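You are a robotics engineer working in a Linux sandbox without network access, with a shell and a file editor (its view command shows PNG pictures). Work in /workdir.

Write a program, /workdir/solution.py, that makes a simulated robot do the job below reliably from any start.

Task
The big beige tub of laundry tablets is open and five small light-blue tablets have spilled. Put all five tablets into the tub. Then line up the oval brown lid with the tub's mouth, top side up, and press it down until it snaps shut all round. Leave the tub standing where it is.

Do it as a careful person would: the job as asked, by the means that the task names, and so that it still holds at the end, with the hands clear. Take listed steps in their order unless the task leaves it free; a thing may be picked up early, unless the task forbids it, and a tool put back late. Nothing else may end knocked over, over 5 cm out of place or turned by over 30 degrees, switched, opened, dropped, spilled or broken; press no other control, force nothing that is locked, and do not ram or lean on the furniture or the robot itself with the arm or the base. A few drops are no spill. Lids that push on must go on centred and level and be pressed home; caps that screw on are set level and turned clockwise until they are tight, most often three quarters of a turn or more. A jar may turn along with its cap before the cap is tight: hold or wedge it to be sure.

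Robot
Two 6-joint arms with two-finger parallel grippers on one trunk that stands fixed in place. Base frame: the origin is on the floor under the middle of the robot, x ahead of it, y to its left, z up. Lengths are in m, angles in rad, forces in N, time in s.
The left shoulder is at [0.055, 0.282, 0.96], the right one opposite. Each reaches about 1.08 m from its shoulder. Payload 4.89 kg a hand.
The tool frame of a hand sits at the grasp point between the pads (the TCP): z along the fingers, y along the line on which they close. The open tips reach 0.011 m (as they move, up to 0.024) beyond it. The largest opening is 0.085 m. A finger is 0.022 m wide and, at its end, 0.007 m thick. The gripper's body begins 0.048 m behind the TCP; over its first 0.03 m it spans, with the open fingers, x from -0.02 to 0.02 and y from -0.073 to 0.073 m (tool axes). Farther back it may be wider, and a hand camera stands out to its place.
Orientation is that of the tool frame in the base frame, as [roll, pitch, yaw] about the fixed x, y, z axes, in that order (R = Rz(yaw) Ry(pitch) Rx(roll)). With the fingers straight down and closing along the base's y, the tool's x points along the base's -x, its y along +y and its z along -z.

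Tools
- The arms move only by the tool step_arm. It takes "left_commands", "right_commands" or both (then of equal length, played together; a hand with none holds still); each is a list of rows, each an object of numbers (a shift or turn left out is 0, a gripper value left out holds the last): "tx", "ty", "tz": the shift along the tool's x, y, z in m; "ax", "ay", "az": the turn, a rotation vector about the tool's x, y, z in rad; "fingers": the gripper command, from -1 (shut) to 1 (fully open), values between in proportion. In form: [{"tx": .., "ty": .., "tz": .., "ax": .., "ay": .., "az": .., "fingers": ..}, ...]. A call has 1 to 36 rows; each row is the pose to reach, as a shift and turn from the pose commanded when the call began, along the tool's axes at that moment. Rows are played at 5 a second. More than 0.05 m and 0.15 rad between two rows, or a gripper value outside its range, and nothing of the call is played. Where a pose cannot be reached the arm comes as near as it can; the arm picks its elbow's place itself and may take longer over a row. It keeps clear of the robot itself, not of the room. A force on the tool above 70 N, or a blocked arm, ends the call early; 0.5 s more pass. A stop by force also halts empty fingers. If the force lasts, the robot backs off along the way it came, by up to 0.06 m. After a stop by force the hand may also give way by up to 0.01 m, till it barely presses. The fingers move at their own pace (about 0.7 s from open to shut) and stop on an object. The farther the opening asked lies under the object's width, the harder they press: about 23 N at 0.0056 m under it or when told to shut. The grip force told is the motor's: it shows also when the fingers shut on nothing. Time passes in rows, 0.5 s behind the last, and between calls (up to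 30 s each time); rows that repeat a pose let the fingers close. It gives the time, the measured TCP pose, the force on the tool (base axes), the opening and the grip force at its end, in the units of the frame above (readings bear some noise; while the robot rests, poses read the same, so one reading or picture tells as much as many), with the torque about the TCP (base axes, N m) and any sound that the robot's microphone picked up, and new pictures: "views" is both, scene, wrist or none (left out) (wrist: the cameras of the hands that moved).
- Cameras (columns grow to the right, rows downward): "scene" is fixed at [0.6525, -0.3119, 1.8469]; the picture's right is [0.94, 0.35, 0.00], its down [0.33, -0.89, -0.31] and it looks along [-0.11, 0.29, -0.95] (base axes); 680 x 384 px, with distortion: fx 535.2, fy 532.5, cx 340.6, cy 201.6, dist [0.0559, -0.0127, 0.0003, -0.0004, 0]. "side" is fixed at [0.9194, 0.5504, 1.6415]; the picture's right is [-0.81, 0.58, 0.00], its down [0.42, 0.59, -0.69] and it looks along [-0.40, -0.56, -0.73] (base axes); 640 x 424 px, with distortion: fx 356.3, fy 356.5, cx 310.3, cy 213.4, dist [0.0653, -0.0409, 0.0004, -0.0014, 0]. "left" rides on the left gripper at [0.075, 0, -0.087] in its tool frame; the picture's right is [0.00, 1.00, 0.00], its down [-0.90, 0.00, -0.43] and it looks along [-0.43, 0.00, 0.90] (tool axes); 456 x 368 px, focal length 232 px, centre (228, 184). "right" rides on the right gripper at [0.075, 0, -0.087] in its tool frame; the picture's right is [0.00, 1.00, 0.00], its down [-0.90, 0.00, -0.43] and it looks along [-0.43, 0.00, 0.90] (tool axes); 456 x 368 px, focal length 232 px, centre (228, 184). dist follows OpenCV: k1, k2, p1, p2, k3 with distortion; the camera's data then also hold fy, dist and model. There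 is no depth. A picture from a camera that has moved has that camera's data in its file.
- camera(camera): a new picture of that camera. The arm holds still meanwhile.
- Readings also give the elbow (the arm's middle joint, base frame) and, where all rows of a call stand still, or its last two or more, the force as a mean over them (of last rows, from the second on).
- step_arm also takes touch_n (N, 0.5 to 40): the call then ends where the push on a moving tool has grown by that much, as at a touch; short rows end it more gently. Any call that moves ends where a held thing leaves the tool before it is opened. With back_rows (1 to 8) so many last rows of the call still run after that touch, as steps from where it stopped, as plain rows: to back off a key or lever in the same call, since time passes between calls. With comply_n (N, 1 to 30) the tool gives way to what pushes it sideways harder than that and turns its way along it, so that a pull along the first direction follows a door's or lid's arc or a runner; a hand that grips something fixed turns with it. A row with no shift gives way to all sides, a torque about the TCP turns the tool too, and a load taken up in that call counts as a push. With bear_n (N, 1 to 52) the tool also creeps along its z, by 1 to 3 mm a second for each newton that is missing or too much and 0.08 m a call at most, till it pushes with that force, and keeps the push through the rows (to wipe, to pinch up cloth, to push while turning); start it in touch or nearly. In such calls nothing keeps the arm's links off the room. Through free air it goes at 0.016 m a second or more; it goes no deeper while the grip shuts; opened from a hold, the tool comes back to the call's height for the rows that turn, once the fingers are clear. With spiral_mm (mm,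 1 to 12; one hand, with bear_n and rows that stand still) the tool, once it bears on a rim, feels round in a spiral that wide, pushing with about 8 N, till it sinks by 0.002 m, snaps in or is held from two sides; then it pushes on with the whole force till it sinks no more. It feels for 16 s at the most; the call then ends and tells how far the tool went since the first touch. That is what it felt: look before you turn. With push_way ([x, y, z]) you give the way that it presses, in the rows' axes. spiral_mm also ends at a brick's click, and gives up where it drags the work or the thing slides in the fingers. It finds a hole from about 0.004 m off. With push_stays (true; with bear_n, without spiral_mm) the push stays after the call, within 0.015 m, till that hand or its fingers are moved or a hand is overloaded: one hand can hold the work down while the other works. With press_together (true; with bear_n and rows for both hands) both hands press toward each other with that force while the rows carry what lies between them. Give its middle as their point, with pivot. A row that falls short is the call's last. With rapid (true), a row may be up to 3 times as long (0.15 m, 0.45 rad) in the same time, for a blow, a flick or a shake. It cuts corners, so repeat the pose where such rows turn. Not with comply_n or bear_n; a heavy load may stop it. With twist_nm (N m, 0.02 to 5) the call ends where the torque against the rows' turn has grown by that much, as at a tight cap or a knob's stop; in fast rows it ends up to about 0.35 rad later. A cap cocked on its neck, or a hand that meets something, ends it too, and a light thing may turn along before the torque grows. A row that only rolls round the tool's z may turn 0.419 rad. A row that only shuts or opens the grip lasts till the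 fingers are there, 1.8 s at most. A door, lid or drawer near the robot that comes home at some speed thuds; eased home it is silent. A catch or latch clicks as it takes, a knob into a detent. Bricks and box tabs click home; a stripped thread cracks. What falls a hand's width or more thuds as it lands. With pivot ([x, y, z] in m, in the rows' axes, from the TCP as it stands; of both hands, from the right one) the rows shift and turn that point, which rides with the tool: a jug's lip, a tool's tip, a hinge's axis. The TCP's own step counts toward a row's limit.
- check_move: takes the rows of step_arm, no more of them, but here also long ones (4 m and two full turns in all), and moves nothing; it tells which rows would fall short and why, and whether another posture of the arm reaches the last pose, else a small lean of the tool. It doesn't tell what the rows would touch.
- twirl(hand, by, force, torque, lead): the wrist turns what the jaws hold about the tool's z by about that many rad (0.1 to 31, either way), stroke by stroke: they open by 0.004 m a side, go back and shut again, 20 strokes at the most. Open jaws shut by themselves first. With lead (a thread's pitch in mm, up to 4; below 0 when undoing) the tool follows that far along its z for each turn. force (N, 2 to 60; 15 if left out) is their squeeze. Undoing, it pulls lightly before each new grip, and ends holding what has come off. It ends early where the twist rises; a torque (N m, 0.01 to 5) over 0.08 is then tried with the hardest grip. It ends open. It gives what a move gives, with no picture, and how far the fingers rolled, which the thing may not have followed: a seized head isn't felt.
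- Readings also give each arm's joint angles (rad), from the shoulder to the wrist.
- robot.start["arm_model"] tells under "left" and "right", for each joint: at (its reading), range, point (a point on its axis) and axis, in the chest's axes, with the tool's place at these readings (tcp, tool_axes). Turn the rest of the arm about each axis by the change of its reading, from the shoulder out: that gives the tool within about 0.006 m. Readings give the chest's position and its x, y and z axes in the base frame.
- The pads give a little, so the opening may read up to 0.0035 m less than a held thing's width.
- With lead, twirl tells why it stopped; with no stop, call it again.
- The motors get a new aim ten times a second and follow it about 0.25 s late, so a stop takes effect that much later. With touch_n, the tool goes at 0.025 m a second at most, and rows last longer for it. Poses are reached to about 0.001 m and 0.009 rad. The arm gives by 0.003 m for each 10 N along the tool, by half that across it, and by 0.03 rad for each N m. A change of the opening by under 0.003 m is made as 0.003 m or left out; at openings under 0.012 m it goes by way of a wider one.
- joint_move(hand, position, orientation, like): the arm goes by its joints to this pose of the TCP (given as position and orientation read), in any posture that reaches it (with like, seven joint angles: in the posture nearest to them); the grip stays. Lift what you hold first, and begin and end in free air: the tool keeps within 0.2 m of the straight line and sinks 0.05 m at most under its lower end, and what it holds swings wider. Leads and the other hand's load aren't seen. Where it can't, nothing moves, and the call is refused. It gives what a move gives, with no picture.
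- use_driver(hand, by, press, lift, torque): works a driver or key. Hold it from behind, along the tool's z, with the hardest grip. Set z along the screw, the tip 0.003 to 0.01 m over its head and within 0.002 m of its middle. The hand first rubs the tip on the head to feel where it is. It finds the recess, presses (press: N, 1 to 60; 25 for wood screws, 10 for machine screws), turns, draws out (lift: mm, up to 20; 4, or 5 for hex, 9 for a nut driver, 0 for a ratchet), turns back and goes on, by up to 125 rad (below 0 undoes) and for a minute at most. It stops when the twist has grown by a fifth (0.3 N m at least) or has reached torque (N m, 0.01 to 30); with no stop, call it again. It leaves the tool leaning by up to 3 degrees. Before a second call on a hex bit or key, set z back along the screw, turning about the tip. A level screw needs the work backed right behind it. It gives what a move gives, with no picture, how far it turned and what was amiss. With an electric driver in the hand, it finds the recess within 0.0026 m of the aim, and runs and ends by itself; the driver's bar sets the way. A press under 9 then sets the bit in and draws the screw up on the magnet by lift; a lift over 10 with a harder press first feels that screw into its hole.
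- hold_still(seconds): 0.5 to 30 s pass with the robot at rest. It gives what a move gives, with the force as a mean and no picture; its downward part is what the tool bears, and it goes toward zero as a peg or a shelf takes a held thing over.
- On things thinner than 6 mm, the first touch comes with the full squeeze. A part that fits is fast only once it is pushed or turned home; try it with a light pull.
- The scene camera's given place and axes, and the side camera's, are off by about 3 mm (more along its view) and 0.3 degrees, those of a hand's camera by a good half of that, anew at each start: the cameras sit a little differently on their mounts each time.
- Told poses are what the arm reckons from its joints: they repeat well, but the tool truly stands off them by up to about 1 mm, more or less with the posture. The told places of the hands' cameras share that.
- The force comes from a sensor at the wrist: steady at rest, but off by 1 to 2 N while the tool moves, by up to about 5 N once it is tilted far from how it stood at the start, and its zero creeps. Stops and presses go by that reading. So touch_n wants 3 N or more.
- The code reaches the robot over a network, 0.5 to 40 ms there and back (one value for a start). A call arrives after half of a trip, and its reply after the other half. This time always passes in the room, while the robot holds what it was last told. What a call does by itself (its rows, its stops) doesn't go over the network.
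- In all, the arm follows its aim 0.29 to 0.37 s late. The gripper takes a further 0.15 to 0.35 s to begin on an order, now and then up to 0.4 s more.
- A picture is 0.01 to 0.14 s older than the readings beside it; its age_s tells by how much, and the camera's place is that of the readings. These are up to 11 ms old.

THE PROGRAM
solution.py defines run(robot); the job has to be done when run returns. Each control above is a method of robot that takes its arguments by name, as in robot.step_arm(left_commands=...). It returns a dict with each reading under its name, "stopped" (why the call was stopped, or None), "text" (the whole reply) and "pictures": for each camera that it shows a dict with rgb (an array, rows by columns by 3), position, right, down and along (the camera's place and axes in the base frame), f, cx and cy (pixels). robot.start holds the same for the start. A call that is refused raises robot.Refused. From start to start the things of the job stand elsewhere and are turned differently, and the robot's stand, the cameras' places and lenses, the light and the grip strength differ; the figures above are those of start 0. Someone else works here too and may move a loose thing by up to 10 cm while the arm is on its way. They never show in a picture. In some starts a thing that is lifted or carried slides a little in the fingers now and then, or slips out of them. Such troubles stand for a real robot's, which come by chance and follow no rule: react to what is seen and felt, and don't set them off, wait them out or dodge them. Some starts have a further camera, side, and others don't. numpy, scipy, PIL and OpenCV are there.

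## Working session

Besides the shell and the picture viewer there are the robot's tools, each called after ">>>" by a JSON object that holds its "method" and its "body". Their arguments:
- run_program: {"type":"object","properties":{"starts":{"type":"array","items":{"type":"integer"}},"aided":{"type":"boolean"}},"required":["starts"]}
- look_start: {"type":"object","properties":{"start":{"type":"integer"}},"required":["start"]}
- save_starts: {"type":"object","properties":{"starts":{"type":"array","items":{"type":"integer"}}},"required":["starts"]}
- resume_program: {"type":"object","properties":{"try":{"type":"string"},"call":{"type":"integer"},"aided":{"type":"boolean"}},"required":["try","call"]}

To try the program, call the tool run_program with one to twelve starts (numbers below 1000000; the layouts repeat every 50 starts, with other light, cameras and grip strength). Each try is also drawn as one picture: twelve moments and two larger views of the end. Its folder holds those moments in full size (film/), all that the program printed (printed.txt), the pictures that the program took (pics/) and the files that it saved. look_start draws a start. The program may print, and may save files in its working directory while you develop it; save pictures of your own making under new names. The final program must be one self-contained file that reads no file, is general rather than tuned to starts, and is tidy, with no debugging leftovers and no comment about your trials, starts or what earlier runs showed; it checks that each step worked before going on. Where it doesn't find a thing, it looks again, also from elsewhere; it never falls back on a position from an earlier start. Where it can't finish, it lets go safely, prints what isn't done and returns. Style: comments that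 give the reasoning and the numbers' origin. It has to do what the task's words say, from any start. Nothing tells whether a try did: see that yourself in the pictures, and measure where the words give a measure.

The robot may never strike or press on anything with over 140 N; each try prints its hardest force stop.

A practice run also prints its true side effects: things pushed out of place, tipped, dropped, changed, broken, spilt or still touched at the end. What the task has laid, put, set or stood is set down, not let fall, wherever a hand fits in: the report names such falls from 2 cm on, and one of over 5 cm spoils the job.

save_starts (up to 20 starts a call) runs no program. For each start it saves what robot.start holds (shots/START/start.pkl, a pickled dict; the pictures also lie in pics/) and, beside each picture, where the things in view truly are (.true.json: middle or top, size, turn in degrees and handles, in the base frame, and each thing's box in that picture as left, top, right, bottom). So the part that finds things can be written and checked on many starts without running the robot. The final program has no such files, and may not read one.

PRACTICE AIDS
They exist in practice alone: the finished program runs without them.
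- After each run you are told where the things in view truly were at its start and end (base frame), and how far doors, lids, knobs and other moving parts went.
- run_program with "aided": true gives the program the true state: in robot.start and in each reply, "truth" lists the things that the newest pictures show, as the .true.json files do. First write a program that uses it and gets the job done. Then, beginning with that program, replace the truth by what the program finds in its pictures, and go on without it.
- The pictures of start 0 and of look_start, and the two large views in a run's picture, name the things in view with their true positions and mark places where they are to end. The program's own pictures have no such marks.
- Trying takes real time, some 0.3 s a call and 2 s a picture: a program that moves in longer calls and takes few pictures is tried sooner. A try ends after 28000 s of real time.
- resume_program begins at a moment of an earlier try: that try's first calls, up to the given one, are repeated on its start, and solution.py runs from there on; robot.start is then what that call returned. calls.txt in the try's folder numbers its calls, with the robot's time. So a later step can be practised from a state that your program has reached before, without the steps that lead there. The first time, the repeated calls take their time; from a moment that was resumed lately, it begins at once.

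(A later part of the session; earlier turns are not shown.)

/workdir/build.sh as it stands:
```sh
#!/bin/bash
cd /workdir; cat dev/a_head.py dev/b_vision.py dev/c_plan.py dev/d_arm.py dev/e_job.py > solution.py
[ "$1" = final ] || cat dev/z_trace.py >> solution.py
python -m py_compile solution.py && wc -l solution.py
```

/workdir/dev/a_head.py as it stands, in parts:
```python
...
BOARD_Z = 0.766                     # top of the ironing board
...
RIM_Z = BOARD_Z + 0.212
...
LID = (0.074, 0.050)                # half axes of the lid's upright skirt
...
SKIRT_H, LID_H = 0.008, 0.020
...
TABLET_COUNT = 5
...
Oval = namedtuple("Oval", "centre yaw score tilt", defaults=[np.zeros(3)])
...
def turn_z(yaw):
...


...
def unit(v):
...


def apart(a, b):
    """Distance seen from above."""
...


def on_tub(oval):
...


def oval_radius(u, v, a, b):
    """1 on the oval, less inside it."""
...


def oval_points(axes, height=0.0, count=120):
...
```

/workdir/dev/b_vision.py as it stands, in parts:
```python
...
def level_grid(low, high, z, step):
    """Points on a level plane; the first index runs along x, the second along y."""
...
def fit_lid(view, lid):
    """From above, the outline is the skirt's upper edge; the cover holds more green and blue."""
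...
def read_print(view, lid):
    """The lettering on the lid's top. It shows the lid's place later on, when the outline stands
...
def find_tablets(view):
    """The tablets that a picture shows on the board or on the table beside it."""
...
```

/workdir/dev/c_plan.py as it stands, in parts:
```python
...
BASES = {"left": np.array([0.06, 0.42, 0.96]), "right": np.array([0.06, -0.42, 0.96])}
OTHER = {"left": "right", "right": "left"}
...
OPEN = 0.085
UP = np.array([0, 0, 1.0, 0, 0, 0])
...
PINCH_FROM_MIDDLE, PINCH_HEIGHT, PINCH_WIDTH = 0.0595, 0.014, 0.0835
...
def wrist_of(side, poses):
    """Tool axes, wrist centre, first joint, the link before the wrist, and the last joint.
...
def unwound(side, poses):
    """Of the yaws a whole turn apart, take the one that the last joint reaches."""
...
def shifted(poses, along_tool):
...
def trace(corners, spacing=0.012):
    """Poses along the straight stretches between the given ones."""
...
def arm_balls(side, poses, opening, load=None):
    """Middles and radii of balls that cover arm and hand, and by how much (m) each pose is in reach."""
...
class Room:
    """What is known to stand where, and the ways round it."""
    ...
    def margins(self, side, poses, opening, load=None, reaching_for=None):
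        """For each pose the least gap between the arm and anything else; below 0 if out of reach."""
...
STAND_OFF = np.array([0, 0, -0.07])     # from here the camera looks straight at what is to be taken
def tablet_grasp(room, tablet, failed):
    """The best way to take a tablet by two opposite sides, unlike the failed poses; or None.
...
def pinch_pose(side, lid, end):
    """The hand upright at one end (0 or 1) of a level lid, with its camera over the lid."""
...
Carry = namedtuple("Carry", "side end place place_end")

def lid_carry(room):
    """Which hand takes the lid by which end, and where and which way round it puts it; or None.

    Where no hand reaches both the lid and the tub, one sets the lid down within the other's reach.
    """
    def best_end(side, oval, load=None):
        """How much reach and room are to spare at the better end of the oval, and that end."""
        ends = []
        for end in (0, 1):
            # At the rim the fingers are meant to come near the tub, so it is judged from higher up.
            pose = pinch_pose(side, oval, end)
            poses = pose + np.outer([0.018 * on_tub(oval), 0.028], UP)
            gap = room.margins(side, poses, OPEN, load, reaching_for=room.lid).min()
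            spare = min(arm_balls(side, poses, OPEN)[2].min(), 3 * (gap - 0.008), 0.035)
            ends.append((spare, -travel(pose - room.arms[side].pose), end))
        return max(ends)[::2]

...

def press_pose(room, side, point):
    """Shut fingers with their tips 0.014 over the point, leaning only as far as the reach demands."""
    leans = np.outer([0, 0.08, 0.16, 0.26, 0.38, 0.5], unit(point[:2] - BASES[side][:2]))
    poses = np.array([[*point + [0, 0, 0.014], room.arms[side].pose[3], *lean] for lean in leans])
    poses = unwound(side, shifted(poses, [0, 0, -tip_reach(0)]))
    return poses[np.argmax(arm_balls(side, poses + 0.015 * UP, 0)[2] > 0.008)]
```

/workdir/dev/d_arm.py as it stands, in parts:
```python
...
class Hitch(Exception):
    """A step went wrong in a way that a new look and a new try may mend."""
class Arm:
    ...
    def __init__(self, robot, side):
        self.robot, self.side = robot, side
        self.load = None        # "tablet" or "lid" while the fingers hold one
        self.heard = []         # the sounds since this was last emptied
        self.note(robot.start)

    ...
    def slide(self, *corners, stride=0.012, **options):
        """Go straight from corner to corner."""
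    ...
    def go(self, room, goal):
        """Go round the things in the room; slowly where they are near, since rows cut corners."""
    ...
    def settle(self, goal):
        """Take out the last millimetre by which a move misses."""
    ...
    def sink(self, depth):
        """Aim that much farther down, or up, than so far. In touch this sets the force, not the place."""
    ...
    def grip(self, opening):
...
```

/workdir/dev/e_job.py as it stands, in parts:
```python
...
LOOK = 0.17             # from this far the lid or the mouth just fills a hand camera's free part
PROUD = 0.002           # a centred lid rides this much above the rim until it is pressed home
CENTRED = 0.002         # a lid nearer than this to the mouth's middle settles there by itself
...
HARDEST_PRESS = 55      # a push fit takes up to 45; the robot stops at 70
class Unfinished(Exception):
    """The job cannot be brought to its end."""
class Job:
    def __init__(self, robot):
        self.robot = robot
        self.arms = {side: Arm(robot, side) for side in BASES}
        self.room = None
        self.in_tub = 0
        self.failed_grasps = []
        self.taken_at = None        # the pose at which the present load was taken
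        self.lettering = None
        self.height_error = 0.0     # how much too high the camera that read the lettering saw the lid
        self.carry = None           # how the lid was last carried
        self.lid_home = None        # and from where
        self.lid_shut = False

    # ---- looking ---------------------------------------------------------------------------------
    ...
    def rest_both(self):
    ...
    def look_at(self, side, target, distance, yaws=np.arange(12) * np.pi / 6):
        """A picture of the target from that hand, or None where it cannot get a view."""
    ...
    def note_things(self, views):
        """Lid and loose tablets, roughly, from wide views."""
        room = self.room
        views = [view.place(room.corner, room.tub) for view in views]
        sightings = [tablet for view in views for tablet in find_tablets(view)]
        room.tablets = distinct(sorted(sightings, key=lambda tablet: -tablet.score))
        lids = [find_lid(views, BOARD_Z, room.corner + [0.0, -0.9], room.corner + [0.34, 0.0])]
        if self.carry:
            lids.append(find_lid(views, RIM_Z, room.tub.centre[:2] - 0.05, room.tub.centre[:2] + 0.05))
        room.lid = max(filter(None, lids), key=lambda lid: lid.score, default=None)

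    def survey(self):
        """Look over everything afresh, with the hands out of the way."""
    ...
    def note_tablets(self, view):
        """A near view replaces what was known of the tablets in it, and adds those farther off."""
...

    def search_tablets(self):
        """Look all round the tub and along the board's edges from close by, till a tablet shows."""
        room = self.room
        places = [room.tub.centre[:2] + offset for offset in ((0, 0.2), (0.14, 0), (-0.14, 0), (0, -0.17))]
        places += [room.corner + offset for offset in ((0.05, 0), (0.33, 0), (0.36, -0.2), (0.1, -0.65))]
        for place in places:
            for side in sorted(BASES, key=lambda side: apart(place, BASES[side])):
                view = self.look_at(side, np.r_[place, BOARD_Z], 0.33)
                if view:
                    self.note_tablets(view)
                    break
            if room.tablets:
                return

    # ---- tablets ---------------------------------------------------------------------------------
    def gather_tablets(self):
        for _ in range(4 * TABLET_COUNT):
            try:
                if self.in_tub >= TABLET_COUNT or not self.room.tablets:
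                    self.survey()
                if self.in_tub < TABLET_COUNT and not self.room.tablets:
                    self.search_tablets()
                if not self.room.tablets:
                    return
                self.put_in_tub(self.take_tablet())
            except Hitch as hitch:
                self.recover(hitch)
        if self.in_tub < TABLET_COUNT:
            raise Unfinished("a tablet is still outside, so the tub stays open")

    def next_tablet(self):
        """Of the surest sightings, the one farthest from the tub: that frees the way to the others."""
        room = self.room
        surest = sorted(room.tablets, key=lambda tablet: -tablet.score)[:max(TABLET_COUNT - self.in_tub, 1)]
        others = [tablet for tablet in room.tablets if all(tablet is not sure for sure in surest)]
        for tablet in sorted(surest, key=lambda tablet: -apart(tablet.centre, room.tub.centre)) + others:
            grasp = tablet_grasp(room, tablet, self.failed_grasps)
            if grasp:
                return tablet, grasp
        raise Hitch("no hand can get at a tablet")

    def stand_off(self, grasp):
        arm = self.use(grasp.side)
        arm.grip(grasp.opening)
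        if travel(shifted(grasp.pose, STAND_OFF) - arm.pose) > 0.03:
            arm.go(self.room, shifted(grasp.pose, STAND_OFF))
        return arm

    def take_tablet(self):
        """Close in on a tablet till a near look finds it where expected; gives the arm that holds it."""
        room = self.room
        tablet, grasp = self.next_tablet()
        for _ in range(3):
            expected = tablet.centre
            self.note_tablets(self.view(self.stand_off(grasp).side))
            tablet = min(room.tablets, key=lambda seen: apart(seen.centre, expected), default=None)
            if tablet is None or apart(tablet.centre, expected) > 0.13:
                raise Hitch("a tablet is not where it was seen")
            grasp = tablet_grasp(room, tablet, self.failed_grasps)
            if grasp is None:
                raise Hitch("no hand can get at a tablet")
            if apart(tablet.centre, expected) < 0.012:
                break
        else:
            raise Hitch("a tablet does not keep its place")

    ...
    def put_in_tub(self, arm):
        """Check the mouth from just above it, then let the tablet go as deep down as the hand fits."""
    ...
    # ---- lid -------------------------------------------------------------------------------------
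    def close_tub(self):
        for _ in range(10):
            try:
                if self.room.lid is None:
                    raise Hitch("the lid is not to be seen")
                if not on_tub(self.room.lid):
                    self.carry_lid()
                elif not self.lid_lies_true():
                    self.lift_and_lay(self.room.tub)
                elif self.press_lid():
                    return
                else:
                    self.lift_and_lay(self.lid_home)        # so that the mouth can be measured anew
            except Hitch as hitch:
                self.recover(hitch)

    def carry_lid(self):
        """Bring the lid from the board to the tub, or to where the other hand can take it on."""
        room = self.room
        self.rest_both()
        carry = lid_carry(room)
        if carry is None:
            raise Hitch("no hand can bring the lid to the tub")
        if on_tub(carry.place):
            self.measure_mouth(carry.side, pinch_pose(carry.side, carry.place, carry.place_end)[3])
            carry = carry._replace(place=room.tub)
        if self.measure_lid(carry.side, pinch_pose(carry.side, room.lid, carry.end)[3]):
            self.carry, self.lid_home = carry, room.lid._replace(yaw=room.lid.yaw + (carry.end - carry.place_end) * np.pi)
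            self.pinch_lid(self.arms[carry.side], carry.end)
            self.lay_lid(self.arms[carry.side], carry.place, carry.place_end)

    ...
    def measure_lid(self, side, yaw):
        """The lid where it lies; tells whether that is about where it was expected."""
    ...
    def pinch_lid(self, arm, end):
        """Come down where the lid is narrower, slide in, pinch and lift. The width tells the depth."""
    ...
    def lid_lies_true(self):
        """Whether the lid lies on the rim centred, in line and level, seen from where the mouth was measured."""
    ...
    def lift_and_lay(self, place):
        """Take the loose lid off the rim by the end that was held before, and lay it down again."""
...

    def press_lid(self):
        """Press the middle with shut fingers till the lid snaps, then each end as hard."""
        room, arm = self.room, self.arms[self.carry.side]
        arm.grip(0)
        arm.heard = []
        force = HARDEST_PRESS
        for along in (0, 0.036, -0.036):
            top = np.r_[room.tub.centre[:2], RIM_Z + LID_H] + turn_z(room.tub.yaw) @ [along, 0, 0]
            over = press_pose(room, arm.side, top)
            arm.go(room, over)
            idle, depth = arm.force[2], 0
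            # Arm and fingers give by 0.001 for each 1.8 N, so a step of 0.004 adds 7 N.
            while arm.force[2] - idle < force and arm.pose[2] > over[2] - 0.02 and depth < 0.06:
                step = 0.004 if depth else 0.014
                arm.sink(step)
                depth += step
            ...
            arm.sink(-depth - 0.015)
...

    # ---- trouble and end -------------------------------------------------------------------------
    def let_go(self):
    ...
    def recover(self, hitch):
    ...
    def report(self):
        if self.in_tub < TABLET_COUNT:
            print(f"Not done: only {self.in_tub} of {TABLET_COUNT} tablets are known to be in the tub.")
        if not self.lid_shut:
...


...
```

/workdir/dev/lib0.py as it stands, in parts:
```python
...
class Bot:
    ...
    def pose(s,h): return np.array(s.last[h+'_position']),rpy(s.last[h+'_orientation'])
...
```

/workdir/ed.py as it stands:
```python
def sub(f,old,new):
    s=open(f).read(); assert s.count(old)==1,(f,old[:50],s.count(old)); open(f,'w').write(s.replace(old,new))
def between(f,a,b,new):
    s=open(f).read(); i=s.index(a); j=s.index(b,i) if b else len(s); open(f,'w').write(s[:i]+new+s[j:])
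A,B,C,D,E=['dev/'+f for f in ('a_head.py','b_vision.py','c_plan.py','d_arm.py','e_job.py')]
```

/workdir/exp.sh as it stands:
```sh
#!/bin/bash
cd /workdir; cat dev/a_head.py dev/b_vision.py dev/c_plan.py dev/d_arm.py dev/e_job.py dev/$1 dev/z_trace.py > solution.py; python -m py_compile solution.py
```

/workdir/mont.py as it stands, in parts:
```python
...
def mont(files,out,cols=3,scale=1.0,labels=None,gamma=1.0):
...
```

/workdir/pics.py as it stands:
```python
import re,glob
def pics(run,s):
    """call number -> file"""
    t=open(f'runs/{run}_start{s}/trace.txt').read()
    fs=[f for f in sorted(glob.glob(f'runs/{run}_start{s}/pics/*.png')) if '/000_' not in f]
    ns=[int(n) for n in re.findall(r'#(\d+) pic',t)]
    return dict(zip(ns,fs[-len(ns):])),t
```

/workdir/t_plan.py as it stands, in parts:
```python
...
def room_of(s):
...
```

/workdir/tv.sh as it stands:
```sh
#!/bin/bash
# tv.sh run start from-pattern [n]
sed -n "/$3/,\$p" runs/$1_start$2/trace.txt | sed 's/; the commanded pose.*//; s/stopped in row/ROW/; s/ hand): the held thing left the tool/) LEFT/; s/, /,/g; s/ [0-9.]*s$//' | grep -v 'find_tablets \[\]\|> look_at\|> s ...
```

View /workdir/v/in.png

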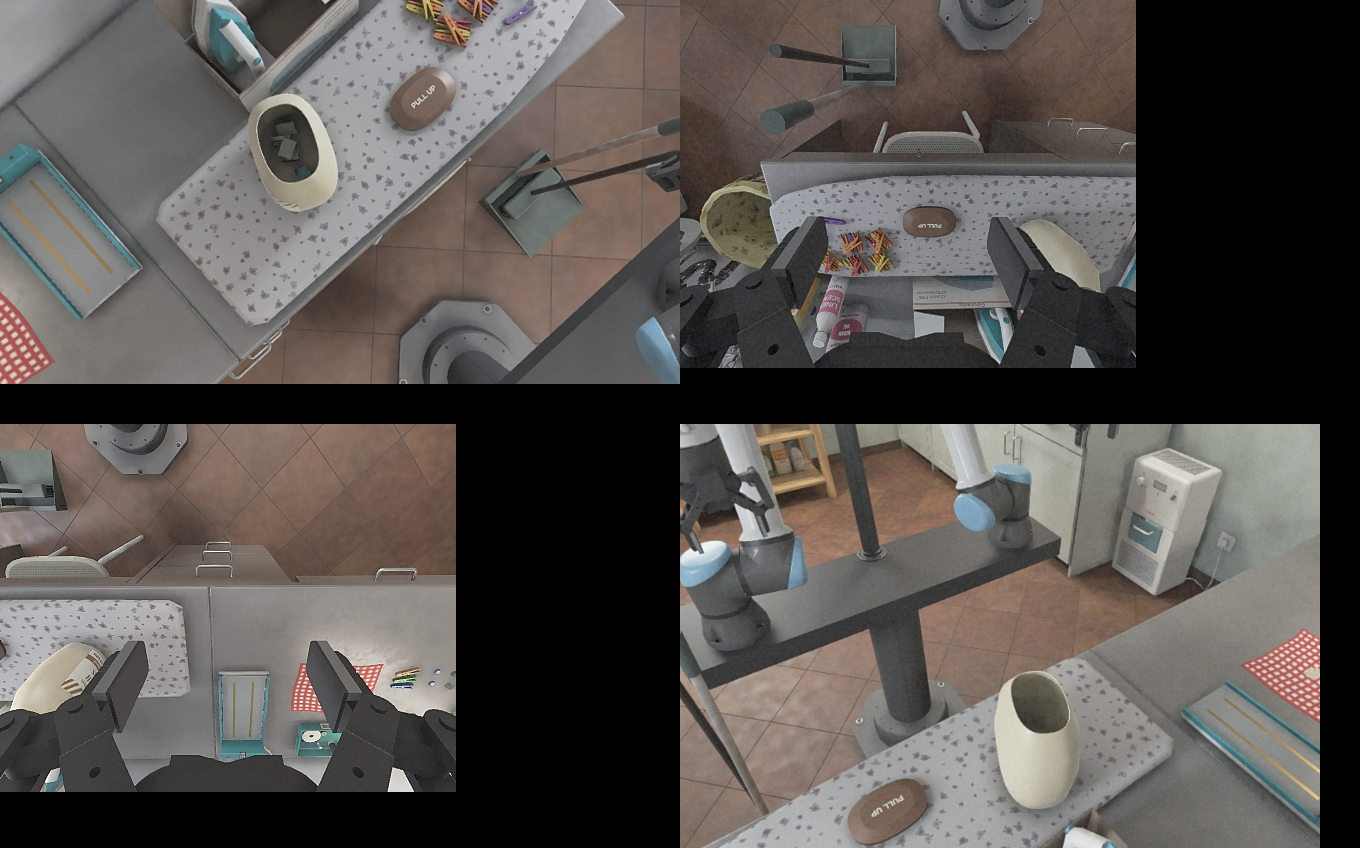

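```bash
cd /workdir && ./tv.sh 021 5 '#101 ' 300 160 | grep -v 'pic \|fit_mouth\|survey' | head -24; echo ...; tac runs/021_start5/trace.txt | sed '/recover/q' | tac | sed 's/, /,/g' | grep -v 'pic \|find_tablets' | cut -c1-150 | head -40
```

```text
  #101 t238 r n7 [0.7091,-0.0252,1.0199] [184.9,0.0,-0.4] F [0.2,0.4,0.5] w 0.0853 0.1 
> lid_lies_true
  #102 t239 r n4 [0.7463,-0.0213,1.0563] [184.4,0.0,-0.4] F [0.3,1.0,0.0] w 0.0853 0.1 
    follow_print O([0.778,-0.0177,0.9798] y4.7 s1.00 t0.5)
> press_lid
  #104 t242 r n2 [0.7466,-0.0211,1.0571] [184.4,0.2,-0.2] F [0.4,0.4,-0.1] w 0.0 26.9 
  #105 t243 r n4 [0.7778,-0.0183,1.0351] [184.4,-0.2,0.1] F [0.0,-0.3,1.1] w 0.0 26.6 
  #106 t244 r n4 [0.7779,-0.0183,1.0232] [184.4,-0.1,0.1] F [0.5,0.2,3.9] w 0.0 23.0 
  #107 t246 r n2 [0.7778,-0.0183,1.0231] [184.4,-0.0,0.1] F [0.8,0.1,10.6] w 0.0 23.1 
  #108 t247 r n2 [0.7778,-0.0182,1.023] [184.4,0.1,0.2] F [0.7,0.0,17.6] w 0.0 23.2 
  #109 t248 r n2 [0.7778,-0.0181,1.0227] [184.4,0.3,0.2] F [0.3,-0.2,24.2] w 0.0 22.9 
  #110 t249 r n2 [0.7774,-0.0183,1.0217] [184.4,0.3,0.2] F [-0.3,-1.3,29.8] w 0.0 23.4  heard: snap
  #111 t252 r n11 [0.7776,-0.0181,1.0508] [184.4,-0.2,0.1] F [0.9,0.2,0.8] w 0.0 26.2 
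> recover the right arm has no clear way
  #112 t258 r n28 [0.3992,-0.3589,1.2192] [-0.2,0.2,-0.2] F [0.7,0.7,0.6] w 0.0 26.4 
  #113 t260 r n2 [0.3993,-0.3589,1.2192] [-0.2,0.1,-0.2] F [0.7,0.7,0.6] w 0.0853 0.0 
    find_lid None
    find_lid O([0.7787,-0.0114,0.978] y174.0 s0.65 t0.0)
> lid_lies_true
  #118 t268 r n27 [0.7459,-0.0205,1.058] [184.7,-0.1,0.3] F [-0.6,0.0,0.8] w 0.0853 0.1 
    follow_print O([0.7779,-0.0177,0.9789] y184.6 s1.00 t0.1)
> press_lid
  #120 t270 r n2 [0.746,-0.0203,1.0579] [184.7,-0.1,0.3] F [-0.3,0.2,0.8] w 0.0 23.9 
  #121 t271 r n4 [0.7777,-0.0186,1.0361] [184.6,0.2,-0.1] F [-0.1,0.0,1.5] w 0.0 24.2 
...
> recover the right arm has no clear way
> let_go
> survey
  #237 t466 r n28 [0.4004,-0.3615,1.2185] [0.1,0.1,0.0] F [1.2,0.0,0.3] w 0.0 26.9 
  #238 t468 r n2 [0.4004,-0.3614,1.2185] [0.1,0.1,0.0] F [1.2,0.2,0.3] w 0.0848 0.0 
> note_things
    find_lid None 0.4s
    find_lid O([0.7787,-0.0114,0.978] y174.0 s0.65 t0.0) 0.1s
> lid_lies_true
> look_at right
  #243 t477 r n27 [0.7465,-0.0196,1.0571] [184.7,-0.2,0.2] F [0.7,-0.4,0.6] w 0.0848 0.2 
> see_lid
    follow_print O([0.7788,-0.0166,0.979] y184.7 s1.00 t0.0) 0.3s
> lift_and_lay
> pinch_lid
  #245 t479 r n4 [0.711,-0.0224,1.0208] [184.6,0.2,-0.1] F [1.2,-0.2,0.8] w 0.0848 0.1 
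  #246 t481 r n4 [0.7122,-0.0222,0.9925] [184.6,0.2,-0.1] F [-0.1,0.0,0.9] w 0.0848 0.0 
  #247 t482 r n4 [0.7187,-0.0215,0.993] [184.5,-0.2,0.2] F [-0.5,-1.1,1.4] w 0.0848 0.5 
  #248 t483 r n2 [0.7199,-0.0214,0.993] [184.9,0.1,-0.1] F [-0.6,-0.2,0.6] w 0.0848 0.1 
  #249 t484 r n2 [0.7198,-0.0217,0.9932] [184.7,0.1,-0.0] F [-0.5,-0.6,1.2] w 0.0845 30.2 
  #250 t486 r n2 [0.7198,-0.0217,0.9932] [184.7,0.1,-0.0] F [-0.4,-0.6,1.0] w 0.0845 30.7 
  #251 t487 r n3 [0.72,-0.0214,1.0036] [184.8,-0.1,-0.0] F [0.3,0.5,-2.6] w 0.0845 30.0 
> lay_lid
> see_lid
    follow_print O([0.7785,-0.0154,0.9849] y184.5 s0.96 t5.5) 0.3s
  #253 t490 r n9 [0.7171,-0.024,0.9997] [185.0,5.5,0.2] F [0.2,-0.1,0.0] w 0.084 29.1 
> see_lid
    follow_print O([0.7769,-0.0174,0.9832] y184.7 s0.96 t4.0) 0.3s
  #255 t492 r n7 [0.7173,-0.0252,0.9938] [184.7,9.5,0.6] F [-0.9,-0.4,0.5] w 0.084 28.3 
  #256 t493 r n2 [0.7164,-0.0249,0.9936] [184.6,9.6,0.6] F [-0.3,-0.3,0.3] w 0.084 28.3 
  #257 t494 r n2 [0.7161,-0.0249,0.9926] [184.6,9.6,0.4] F [-1.3,-0.7,1.1] w 0.0855 0.1 
  #258 t496 r n6 [0.7098,-0.0256,1.017] [185.0,9.0,0.5] F [-0.5,-0.2,-0.1] w 0.0853 0.0 
> lid_lies_true
> look_at right
  #259 t498 r n5 [0.7463,-0.0206,1.0563] [184.5,0.0,0.2] F [0.3,-0.3,0.7] w 0.0853 0.0 
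> see_lid
    follow_print O([0.7729,-0.02,0.9788] y3.8 s1.00 t0.5) 0.2s
> lift_and_lay
> pinch_lid
  #261 t500 r n5 [0.7048,-0.0251,1.0212] [184.0,-0.2,-0.2] F [0.6,-0.2,0.5] w 0.0853 0.2 
```

```bash
cd /workdir && cat > t_press.py <<'EOF'
from t_plan import *
r=room_of(5); r.tablets=[]; r.tub=Oval(np.array([0.7777,-0.0184,0.9793]),np.radians(4.5),1); r.lid=r.tub
r.arms['right'].pose=np.array([0.7776,-0.0181,1.0508,np.radians(184.4),0,0])
top=np.r_[r.tub.centre[:2],RIM_Z+LID_H]+turn_z(r.tub.yaw)@[0.036,0,0]
p=press_pose(r,'right',top); print(p,r.margins('right',p[None],0),arm_balls('right',p[None],0)[2],wrist_of('right',p)[4])
leans = np.outer([0, 0.08, 0.16, 0.26, 0.38, 0.5], unit(top[:2] - BASES['right'][:2]))
for l in leans:
    q=unwound('right',shifted(np.array([*top+[0,0,.014],p[3],*l]),[0,0,-0.024])); print(arm_balls('right',q[None]+0.015*UP,0)[2],wrist_of('right',q)[4],np.degrees(q[3]),r.margins('right',q[None],0))
EOF
python t_press.py
```

```text
[ 0.81358902 -0.01557547  1.036       3.21838714  0.          0.        ] [-0.00074428] [-0.00074428] 2.8831671087269934
[-0.00675168] 2.8831671087269934 184.4 [-0.00074428]
[0.00632954] 2.8867046329476267 184.4 [0.01152754]
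[0.00606343] 2.8893656831743053 184.4 [0.01083699]
[0.00586762] 2.891323774395443 184.40000000000003 [0.00995511]
[0.00585715] 2.8914285273775975 184.4 [0.00888108]
[0.00612124] 2.888787582996053 184.4 [0.00780445]
```

```bash
cd /workdir && cat > p2.py <<'EOF'
from ed import *
sub(C,'''    return poses[np.argmax(arm_balls(side, poses + 0.015 * UP, 0)[2] > 0.008)]''','''    return poses[np.minimum(arm_balls(side, poses + 0.015 * UP, 0)[2], 0.008).argmax()]''')
between(C,'    def best_end(side, oval','\n\ndef press_pose','''    def spare(side, oval, end, load=None):
        """How much reach and room are to spare at that end of the oval."""
        # At the rim the fingers are meant to come near the tub, so it is judged from higher up.
        poses = pinch_pose(side, oval, end) + np.outer([0.018 * on_tub(oval), 0.028], UP)
        gap = room.margins(side, poses, OPEN, load, reaching_for=room.lid).min()
        return min(arm_balls(side, poses, OPEN)[2].min(), 3 * (gap - 0.008), 0.03)

    def best(sides, place, least):
        """Of the carries with that much to spare at both ends, a roomy one that turns the lid little."""
        options = []
        for side, end, place_end in product(sides, (0, 1), (0, 1)):
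            there = spare(side, place, place_end, None if on_tub(place) else "lid") - least
            worst = min(spare(side, room.lid, end), there)
            turn = abs(pinch_pose(side, place, place_end)[3] - pinch_pose(side, room.lid, end)[3])
            if worst > 0:
                options.append((worst - 0.005 * turn, Carry(side, end, place, place_end)))
        return max(options, key=lambda option: option[0])[1] if options else None

    carry = best(BASES, room.tub, 0)
    seater = max(BASES, key=lambda side: max(spare(side, room.tub, end) for end in (0, 1)))
    for place in free_places(room, (np.pi / 2, np.pi / 4, 0, -np.pi / 4)):
        if carry:
            break
        if max(spare(seater, place, end) for end in (0, 1)) > 0.02:
            carry = best([OTHER[seater]], place, 0.02)
    return carry
''')
sub(C,'''def lid_carry(room):''','''def free_places(room, yaws):
    """Places for the lid well inside the board's edges, the nearest first."""
    centres = level_grid(room.corner + [0.09, -0.6], room.corner + [0.24, -0.1], BOARD_Z, 0.03).reshape(-1, 3)
    return [Oval(centre, yaw, 1.0) for centre in sorted(centres, key=lambda c: apart(c, room.lid.centre)) for yaw in yaws]


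def lid_carry(room):''')
# job
sub(E,'''        self.failed_grasps = []
''','''        self.failed_grasps = []
        self.empty_places = []      # where a near look found no tablet after all
''')
sub(E,'''        self.lid_shut = False
''','''        self.snap_force = HARDEST_PRESS
        self.lid_shut = False
''')
sub(E,'''        sightings = [tablet for view in views for tablet in find_tablets(view)]
''','''        sightings = [tablet for view in views for tablet in find_tablets(view)
                     if tablet.score > SURE or all(apart(tablet.centre, place) > 0.02 for place in self.empty_places)]
''')
sub(E,'''PROUD = 0.002 ''','''SURE = 0.6              # the blue print on the iron's carton scores up to 0.45 as a tablet
PROUD = 0.002 ''')
between(E,'    def search_tablets','    # ---- tablets','')
between(E,'    def gather_tablets','    def stand_off','''    def gather_tablets(self):
        for _ in range(4 * TABLET_COUNT):
            try:
                choice = self.in_tub < TABLET_COUNT and (self.next_tablet() or self.search_tablets())
                if not choice:
                    self.survey()
                    break
                self.put_in_tub(self.take_tablet(*choice))
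            except Hitch as hitch:
                self.recover(hitch)
        if any(tablet.score > SURE for tablet in self.room.tablets):
            raise Unfinished("a tablet is still outside, so the tub stays open")

    def next_tablet(self):
        """A tablet and its grasp, or None. Of the surest sightings, the one farthest from the tub
        comes first: that frees the way to the others."""
        room = self.room
        surest = sorted(room.tablets, key=lambda tablet: -tablet.score)[:TABLET_COUNT - self.in_tub]
        others = [tablet for tablet in room.tablets if all(tablet is not sure for sure in surest)]
        for tablet in sorted(surest, key=lambda tablet: -apart(tablet.centre, room.tub.centre)) + others:
            grasp = tablet_grasp(room, tablet, self.failed_grasps)
            if grasp:
                return tablet, grasp
        return None

    def search_tablets(self):
        """Look over everything, then round the tub and along the board's edges from close by."""
        room = self.room
        self.survey()
        places = [room.tub.centre[:2] + offset for offset in ((0, 0.2), (0.14, 0), (-0.14, 0), (0, -0.17))]
        places += [room.corner + offset for offset in ((0.05, 0), (0.33, 0), (0.36, -0.2), (0.1, -0.65))]
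        for place in places:
            choice = self.next_tablet()
            if choice:
                return choice
            for side in sorted(BASES, key=lambda side: apart(place, BASES[side])):
                view = self.look_at(side, np.r_[place, BOARD_Z], 0.33)
                if view:
                    self.note_tablets(view)
                    break
        return self.next_tablet()

''')
sub(E,'''    def take_tablet(self):''','''    def take_tablet(self, tablet, grasp):''')
sub(E,'''        tablet, grasp = self.next_tablet()
''','')
sub(E,'''                raise Hitch("a tablet is not where it was seen")''','''                self.empty_places.append(expected)
                raise Hitch("a tablet is not where it was seen")''')
between(E,'    def close_tub','    def carry_lid','''    def close_tub(self):
        """Each round does the step that the lid's present state calls for."""
        for _ in range(16):
            try:
                if self.has_snapped():
                    for along in (0.036, -0.036):       # the flat top's ends, so that it is shut all round
                        self.press_lid(along)
                    self.lid_shut = True
                    return
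                if self.room.lid is None:
                    raise Hitch("the lid is not to be seen")
                if not on_tub(self.room.lid):
                    self.carry_lid()
                elif not self.lid_lies_true():
                    self.lift_and_lay(self.room.tub)
                else:
                    self.press_lid(0)
                    if not self.has_snapped():
                        self.lift_and_lay(self.lid_home)        # so that the mouth can be measured anew
            except Hitch as hitch:
                self.recover(hitch)

    def has_snapped(self):
        return any("snap" in sound for arm in self.arms.values() for sound in arm.heard)

''')
between(E,'    def press_lid','    # ---- trouble','''    def press_lid(self, along):
        """Press with shut fingers, that far from the middle, till the lid snaps; from then on as hard as that took."""
        room, arm = self.room, self.arms[self.carry.side]
        top = np.r_[room.tub.centre[:2], RIM_Z + LID_H] + turn_z(room.tub.yaw) @ [along, 0, 0]
        over = press_pose(room, arm.side, top)
        arm.grip(0)
        arm.go(room, over)
        idle, depth, loose = arm.force[2], 0, not self.has_snapped()
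        # Arm and fingers give by 0.001 for each 1.8 N, so a step of 0.004 adds 7 N.
        while arm.force[2] - idle < self.snap_force and arm.pose[2] > over[2] - 0.02 and depth < 0.06:
            step = 0.004 if depth else 0.014
            arm.sink(step)
            depth += step
            if loose and self.has_snapped():
                self.snap_force = arm.force[2] - idle
        arm.sink(-depth - 0.015)

''')
sub(D,"# the sounds since this was last emptied","# all sounds so far")
sub(E,'''            print(f"Not done: only {self.in_tub} of {TABLET_COUNT} tablets are known to be in the tub.")''',
 '''            print(f"Not done for sure: only {self.in_tub} of {TABLET_COUNT} tablets were put into the tub by hand.")''')
EOF
python p2.py && ./build.sh && python t_lid.py | awk '{printf "%s %s %s %s %s %s %s;", $1,$2,$3,$4,$5,$(NF-1),$NF}'
cat > dev/x4.py <<'EOF'

def run(robot):
    job=Job(robot); job.room=room=Room(job.arms,np.array([0.57,0.328]),Oval(np.array([0.748,0.009,0.978]),np.radians(90),1))
    room.lid=Oval(np.array([0.671,-0.217,BOARD_Z]),np.radians(57),1)
    arm=job.arms['right']
    view=job.look_at('right',room.lid.centre+[0,0,LID_H],LOOK,[np.radians(-123)])
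    lid=fit_lid(view,room.lid._replace(centre=room.lid.centre+[0,0,0.012])); print(lid,read_print(view,lid).std())
    room.lid=lid=lid._replace(centre=np.r_[lid.centre[:2],BOARD_Z])
    a=0.96; u=turn_z(lid.yaw+np.pi)[:,0]
    ahead=0.011*(np.sin(a)+np.cos(a))
    pinch=unwound('right',[*lid.centre+u*(PINCH_FROM_MIDDLE-0.011+ahead)+[0,0,ahead+0.002],lid.yaw+np.pi,*(-a*u[:2])])
    print(room.margins('right',trace([shifted(pinch,[0,0,-0.04]),pinch,pinch+0.15*UP,pinch+0.15*UP+[0,0,0,np.pi,0,0]]),OPEN,reaching_for=lid).round(3))
    arm.go(room,shifted(pinch,[0,0,-0.04])+0.01*UP); job.view('right')
    arm.slide(shifted(pinch,[0,0,-0.015])+0.0*UP,pinch,stride=0.005); arm.settle(pinch); job.view('right')
    arm.grip(0.078); print(arm.opening,arm.squeeze); arm.grip(0); print(arm.opening,arm.squeeze); job.view('right')
    arm.slide(pinch+0.03*UP,stride=0.006); print(arm.opening); job.view('right'); job.view('side')
    arm.slide(pinch+0.15*UP,stride=0.02); print(arm.opening); job.view('right'); job.view('side')
    top=pinch+0.15*UP+[0,0,0,np.pi,0,0]
    arm.slide(top,stride=0.03); print(arm.opening); job.view('right'); job.view('side')
    arm.slide(top-0.03*UP,stride=0.006); job.view('side')
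    arm.grip(OPEN); job.view('side')
    arm.slide(shifted(arm.pose,STAND_OFF)+0.03*UP); job.view('side'); job.view('right')
EOF
./exp.sh x4.py
```

```text
1395 solution.py
0 r tub -90 -89 True 0.5;1 r tub -90 -125 True 0.4;2 r tub -90 -88 True 0.4;3 r tub -90 -90 True 0.4;4 r tub 90 157 True 0.5;5 r tub 90 184 True 0.6;6 r tub 90 158 True 0.4;7 r tub -90 -105 True 0.4;8 r (array([ 0.69 , True 0.4;9 r tub 90 90 True 0.5;10 r tub -90 -5 True 0.5;11 r (array([ 0.71 , True 0.4;12 r (array([ 0.71 , True 0.4;13 r tub -90 -76 True 0.5;14 r tub 90 90 True 0.5;15 r tub 90 6 True 0.5;16 r tub -90 -63 True 0.4;17 r tub 90 170 True 0.6;18 r tub 90 177 True 0.5;19 r tub 90 12 True 0.6;20 r tub -90 -88 True 0.4;21 r tub 90 177 True 0.4;22 l tub 90 65 True 0.5;23 l tub 90 118 True 0.5;24 r tub -90 -90 True 0.4;25 r tub 90 116 True 0.5;26 r tub 90 75 True 0.5;27 r tub 90 152 True 0.5;28 r tub -90 -97 True 0.4;29 r tub -90 -2 True 0.5;30 r tub 90 175 True 0.5;31 r tub -90 -87 True 0.4;32 r tub 90 181 True 0.4;33 r tub 90 135 True 0.5;34 r tub -90 0 True 0.4;35 r tub 90 90 True 0.5;36 r tub 90 129 True 0.6;37 r tub 90 123 True 0.6;38 r tub -90 -90 True 0.6;39 r tub 90 170 True 0.6;40 r tub 90 107 True 0.5;41 r tub 90 77 True 0.5;42 r tub 90 75 True 0.5;43 l tub 90 132 True 0.5;44 r tub 90 49 True 0.6;45 r tub 90 102 True 0.5;46 r tub -90 2 True 0.5;47 r tub 90 15 True 0.6;48 r tub 90 164 True 0.6;49 r tub 90 154 True 0.6;
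```

>>> {"method": "resume_program", "body": {"try": "017_start3", "call": 127}}

```text
start 3: the program crashed; ended at 272 s after 2 calls; force stops 0; side effects: none; picture: runs/022_start3/film.png
truly, at the start (base frame, m): laundry tablet middle [0.861, 0.111, 0.775], turned -145.0 degrees; laundry tablet tub middle [0.75, 0.01, 0.872], turned -90.0 degrees; laundry tablet middle [0.77, 0.233, 0.775], turned -25.0 degrees; laundry tablet middle [0.643, 0.059, 0.775], turned -180.0 degrees; laundry tablet middle [0.632, 0.255, 0.775], turned -120.0 degrees; laundry tablet middle [0.64, 0.153, 0.775], turned -87.0 degrees
truly, at the end (base frame, m): laundry tablet middle [0.773, 0.065, 0.784], turned 141.0 degrees; laundry tablet tub middle [0.749, 0.009, 0.872], turned -90.0 degrees; laundry tablet middle [0.746, 0.007, 0.807], turned -177.0 degrees; tablet tub lid middle [0.72, -0.253, 0.776], turned -82.0 degrees; ironing board middle [0.744, -0.186, 0.743], turned -90.0 degrees; clothes peg jaw middle [0.754, -0.374, 0.771], turned to -0.0 degrees (shut 0.0, open 18.0); clothes peg middle [0.757, -0.382, 0.771], turned 35.0 degrees; clothes peg jaw middle [0.768, -0.39, 0.781], turned to -0.0 degrees (shut 0.0, open 18.0); clothes peg middle [0.762, -0.389, 0.771], turned -145.0 degrees; clothes peg middle [0.764, -0.398, 0.781], turned -13.0 degrees; clothes peg jaw middle [0.765, -0.398, 0.771], turned to -0.0 degrees (shut 0.0, open 18.0); clothes peg jaw middle [0.775, -0.403, 0.771], turned to -0.0 degrees (shut 0.0, open 18.0); clothes peg middle [0.778, -0.412, 0.771], turned 34.0 degrees; clothes peg jaw middle [0.837, -0.369, 0.771], turned to -0.0 degrees (shut 0.0, open 18.0); clothes peg middle [0.839, -0.378, 0.771],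 turned 27.0 degrees; clothes peg middle [0.843, -0.386, 0.771], turned -152.0 degrees
truly, parts that move: iron dial turns from 0 (shut) to 180 (open) degrees: 180 at the start, 180 to 180 on the way, 180 at the end; iron box lid turns from 0 (shut) to 110 (open) degrees: 100 at the start, 100 to 100 on the way, 100 at the end; iron box flap turns from 0 (shut) to 150 (open) degrees: 11.9 at the start, 11.9 to 11.9 on the way, 11.9 at the end; clothes peg jaw turns from 0 (shut) to 18 (open) degrees: -0 at the start, -0 to -0 on the way, -0 at the end; clothes peg jaw turns from 0 (shut) to 18 (open) degrees: -0 at the start, -0 to -0 on the way, -0 at the end; clothes peg jaw turns from 0 (shut) to 18 (open) degrees: -0 at the start, -0 to -0 on the way, -0 at the end; clothes peg jaw turns from 0 (shut) to 18 (open) degrees: -0 at the start, -0 to -0 on the way, -0 at the end; clothes peg jaw turns from 0 (shut) to 18 (open) degrees: -0 at the start, -0 to -0 on the way, -0 at the end
Oval(centre=array([ 0.67031736, -0.21925451,  0.77621559]), yaw=np.float64(0.8890924813148754), score=0.09166666666666666, tilt=array([0., 0., 0.])) 0.10660779
[-0.086 -0.08  -0.073 -0.067 -0.064 -0.066 -0.067 -0.066 -0.067 -0.068
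 -0.069 -0.07  -0.067 -0.066 -0.066 -0.067 -0.067 -0.066 -0.066 -0.066
 -0.066 -0.066 -0.066 -0.066 -0.066 -0.066 -0.066 -0.066 -0.066 -0.066
 -0.066 -0.066 -0.066 -0.066 -0.066 -0.066 -0.066 -0.066 -0.066 -0.066
 -0.066 -0.066 -0.066 -0.066 -0.066]
Traceback (most recent call last):
  File "solution.py", line 1417, in run
    _run(_Robot(robot)); _p('end')
    ~~~~^^^^^^^^^^^^^^^
  File "solution.py", line 1365, in run
    arm.go(room,shifted(pinch,[0,0,-0.04])+0.01*UP); job.view('right')
    ~~~~~~^^^^^^^^^^^^^^^^^^^^^^^^^^^^^^^^^^^^^^^^^
  File "solution.py", line 896, in go
    raise Hitch(f"the {self.side} arm has no clear way")
<run_path>.Hitch: the right arm has no clear way
```

```bash
cd /workdir && grep -n 'find_lid O\|> survey\|pic side' runs/017_start3/trace.txt | sed -n '8,40p' | cut -c1-100; cat > t_flip.py <<'EOF'
from t_plan import *
rng=np.random.default_rng(1); res=[]
def pitched(side,lid,end,a):
    yaw=lid.yaw+end*np.pi; u=turn_z(yaw)[:,0]; ahead=0.011*(np.sin(a)+np.cos(a))
    return unwound(side,[*lid.centre+u*(PINCH_FROM_MIDDLE-0.011+ahead)+[0,0,ahead+0.002],yaw,*(-a*u[:2])])
for k in range(300):
    s=rng.integers(50); r=room_of(s); r.tablets=[]
    c=r.lid.centre+[rng.normal()*.05,rng.uniform(-.05,.15),0]; lid=Oval(c,rng.uniform(0,np.pi),1)
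    P=oval_points(LID)@turn_z(lid.yaw).T+c; q=(P-r.tub.centre)@turn_z(r.tub.yaw)
    if oval_radius(q[:,0],q[:,1],0.094,0.063).min()<1 or not .02<c[0]-r.corner[0]<.31: continue
    r.lid=lid; row=[]
    for a in (0.96,0.8,0.6,0.0):
        ok=False
        for side,end in product(BASES,(0,1)):
            p=pitched(side,lid,end,a)
            m=r.margins(side,trace([shifted(p,[0,0,-0.04]),p,p+0.12*UP]),OPEN,reaching_for=lid).min()
            ok|=m>0.004
        row.append(ok)
    res.append(row+[any(row[:3])])
print(len(res),np.mean(res,0))
EOF
python t_flip.py
```

```text
142:    find_lid O([0.699, -0.249, 0.766] y90.0 s0.86) 0.4s
163:> survey
169:  #93 pic side
175:    find_lid O([0.699, -0.249, 0.766] y90.0 s0.86) 0.4s
192:    find_lid O([0.697, -0.251, 0.766] y90.0 s0.87) 0.1s
205:> survey
211:  #110 pic side
217:    find_lid O([0.705, -0.258, 0.766] y90.0 s0.85) 0.4s
234:    find_lid O([0.706, -0.263, 0.766] y96.0 s0.87) 0.1s
247:> survey
253:  #127 pic side
259:    find_lid O([0.672, -0.216, 0.766] y60.0 s0.86) 0.4s
276:    find_lid O([0.673, -0.209, 0.766] y54.0 s0.74) 0.1s
294:> survey
300:  #149 pic side
306:    find_lid O([0.675, -0.216, 0.766] y54.0 s0.86) 0.4s
323:    find_lid O([0.679, -0.209, 0.766] y54.0 s0.76) 0.1s
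347:> survey
352:  #174 pic side
358:    find_lid O([0.675, -0.216, 0.766] y54.0 s0.87) 0.3s
375:    find_lid O([0.679, -0.212, 0.766] y54.0 s0.75) 0.1s
386:> survey
392:  #189 pic side
398:    find_lid O([0.678, -0.213, 0.766] y54.0 s0.86) 0.4s
415:    find_lid O([0.682, -0.206, 0.766] y54.0 s0.75) 0.1s
431:> survey
437:  #209 pic side
443:    find_lid O([0.768, -0.186, 0.766] y84.0 s0.81) 0.4s
460:    find_lid O([0.769, -0.194, 0.766] y78.0 s0.77) 0.1s
482:> survey
487:  #232 pic side
493:    find_lid O([0.768, -0.186, 0.766] y84.0 s0.81) 0.4s
510:    find_lid O([0.766, -0.191, 0.766] y78.0 s0.77) 0.1s
240 [0.525      0.61666667 0.7125     0.99166667 0.74583333]
```

```bash
cd /workdir && cat > dev/x4.py <<'EOF'

def run(robot):
    job=Job(robot); job.room=room=Room(job.arms,np.array([0.57,0.282]),Oval(np.array([0.792,-0.054,0.978]),np.radians(55),1))
    room.lid=Oval(np.array([0.70,-0.30,BOARD_Z]),np.pi/2,1)
    arm=job.arms['right']; job.rest_both()
    job.measure_lid('right',-np.pi/2); job.pinch_lid(arm,1)
    h=0.6
    arm.go(room,np.array([0.66,-0.24,0.96,h,0,0]))
    goal=np.array([0.66,-0.24,0.766+0.14,h,1.6*np.cos(h),1.6*np.sin(h)])
    print(room.margins('right',trace([arm.pose,goal+0.05*UP,goal],0.03),OPEN,'lid').round(3))
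    arm.slide(goal+0.05*UP,stride=0.02); arm.slide(goal)
    job.view('side'); arm.load=None; arm.grip(OPEN); job.view('side'); job.view('right')
    arm.slide(shifted(goal,[0,0,-0.03])+0.1*UP); job.survey(); print(room.lid)
EOF
./exp.sh x4.py
```

```text
(no output)
```

>>> {"method": "resume_program", "body": {"try": "011_start1", "call": 63}}

```text
start 1: the program crashed; ended at 205 s after 18 calls; force stops 0; side effects: long dustpan was pushed out of place; picture: runs/023_start1/film.png
truly, at the start (base frame, m): laundry tablet middle [0.727, 0.174, 0.775], turned 3.0 degrees; laundry tablet tub middle [0.792, -0.052, 0.872], turned -125.0 degrees; laundry tablet middle [0.815, 0.146, 0.775], turned -141.0 degrees; laundry tablet middle [0.62, 0.244, 0.775], turned -124.0 degrees; laundry tablet middle [0.629, 0.03, 0.775], turned -25.0 degrees; laundry tablet middle [0.624, 0.125, 0.775], turned 89.0 degrees
truly, at the end (base frame, m): laundry tablet middle [0.805, -0.084, 0.779], turned -43.0 degrees; laundry tablet tub middle [0.792, -0.052, 0.872], turned -125.0 degrees; laundry tablet middle [0.768, -0.031, 0.779], turned 149.0 degrees; laundry tablet middle [0.807, -0.038, 0.784], turned 99.0 degrees; laundry tablet middle [0.76, -0.035, 0.797], turned -55.0 degrees; laundry tablet middle [0.76, -0.073, 0.789], turned 100.0 degrees
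truly, parts that move: clothes peg jaw turns from 0 (shut) to 18 (open) degrees: -0 at the start, -0 to -0 on the way, -0 at the end; clothes peg jaw turns from 0 (shut) to 18 (open) degrees: -0 at the start, -0 to -0 on the way, -0 at the end; clothes peg jaw turns from 0 (shut) to 18 (open) degrees: -0 at the start, -0 to -0 on the way, -0 at the end; clothes peg jaw turns from 0 (shut) to 18 (open) degrees: -0 at the start, -0 to -0 on the way, -0 at the end; clothes peg jaw turns from 0 (shut) to 18 (open) degrees: -0 at the start, -0 to -0 on the way, -0 at the end
[ 0.06   0.06   0.06   0.042  0.003 -0.028 -0.047 -0.065 -0.075 -0.081
 -0.076 -0.06  -0.05  -0.045]
Traceback (most recent call last):
  File "solution.py", line 1408, in run
    _run(_Robot(robot)); _p('end')
    ~~~~^^^^^^^^^^^^^^^
  File "solution.py", line 1365, in run
    arm.slide(shifted(goal,[0,0,-0.03])+0.1*UP); job.survey(); print(room.lid)
                                                 ~~~~~~~~~~^^
  File "solution.py", line 1390, in w
    _p('>', name, *[str(x) for x in a if isinstance(x, (str, Exception))]); return fn(self, *a, **k)
                                                                                   ~~^^^^^^^^^^^^^^^
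  File "solution.py", line 1020, in survey
    self.note_things(views)
    ~~~~~~~~~~~~~~~~^^^^^^^
  File "solution.py", line 1390, in w
    _p('>', name, *[str(x) for x in a if isinstance(x, (str, Exception))]); return fn(self, *a, **k)
                                                                                   ~~^^^^^^^^^^^^^^^
  File "solution.py", line 1010, in note_things
    lids = [find_lid(views, BOARD_Z, room.corner + [0.0, -0.9], room.corner + [0.34, 0.0])]
            ~~~~~~~~^^^^^^^^^^^^^^^^^^^^^^^^^^^^^^^^^^^^^^^^^^^^^^^^^^^^^^^^^^^^^^^^^^^^^^
  File "solution.py", line 1384, in w
    t = _t.process_time(); r = fn(*a, **k); _p('   ', name, _f(r), '%.1fs' % (_t.process_time() - t)); return r
                               ~~^^^^^^^^^
  File "solution.py", line 323, in find_lid
    lid = find_oval(views, brown, LID, base_z + SKIRT_H, low, high)
  File "solution.py", line 239, in find_oval
    score = correlate(votes, inside / inside.sum() - around / around.sum())[half:-half, half:-half]
            ~~~~~~~~~^^^^^^^^^^^^^^^^^^^^^^^^^^^^^^^^^^^^^^^^^^^^^^^^^^^^^^
  File "solution.py", line 202, in correlate
    return cv2.filter2D(image.astype(np.float32), -1, kernel.astype(np.float32), borderType=cv2.BORDER_CONSTANT)
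           ~~~~~~~~~~~~^^^^^^^^^^^^^^^^^^^^^^^^^^^^^^^^^^^^^^^^^^^^^^^^^^^^^^^^^^^^^^^^^^^^^^^^^^^^^^^^^^^^^^^^^
cv2.error: OpenCV(4.12.0) :-1: error: (-5:Bad argument) in function 'filter2D'
> Overload resolution failed:
>  - src is not a numpy array, neither a scalar
>  - Expected Ptr<cv::UMat> for argument 'src'
```

```bash
cd /workdir && python - <<'EOF'
from pics import pics
from mont import mont
P,t=pics('023',1); fs=list(P.values())[-3:]; print(fs)
mont(fs,'v/in.png',3,0.7,gamma=0.7)
EOF
cat > t_h.py <<'EOF'
from t_plan import *
r=room_of(1); r.tablets=[]; r.lid=None
for h in (-0.9,-0.6,-0.3,0,0.3):
  for x,y in ((0.66,-0.24),(0.70,-0.28),(0.70,-0.2)):
    g=np.array([x,y,0.766+0.14,h,1.6*np.cos(h),1.6*np.sin(h)])
    print(h,x,y,r.margins('right',trace([np.array([x,y,0.96,h,0,0]),g+0.05*UP,g]),OPEN,'lid').min().round(3))
EOF
python t_h.py
```

```text
['runs/023_start1/pics/098_side.png', 'runs/023_start1/pics/100_side.png', 'runs/023_start1/pics/101_right.png']
-0.9 0.66 -0.24 -0.016
-0.9 0.7 -0.28 -0.033
-0.9 0.7 -0.2 -0.035
-0.6 0.66 -0.24 0.006
-0.6 0.7 -0.28 -0.008
-0.6 0.7 -0.2 -0.016
-0.3 0.66 -0.24 0.006
-0.3 0.7 -0.28 0.006
-0.3 0.7 -0.2 0.006
0 0.66 -0.24 0.006
0 0.7 -0.28 -0.003
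0 0.7 -0.2 0.006
0.3 0.66 -0.24 -0.033
0.3 0.7 -0.28 -0.062
0.3 0.7 -0.2 0.005
```

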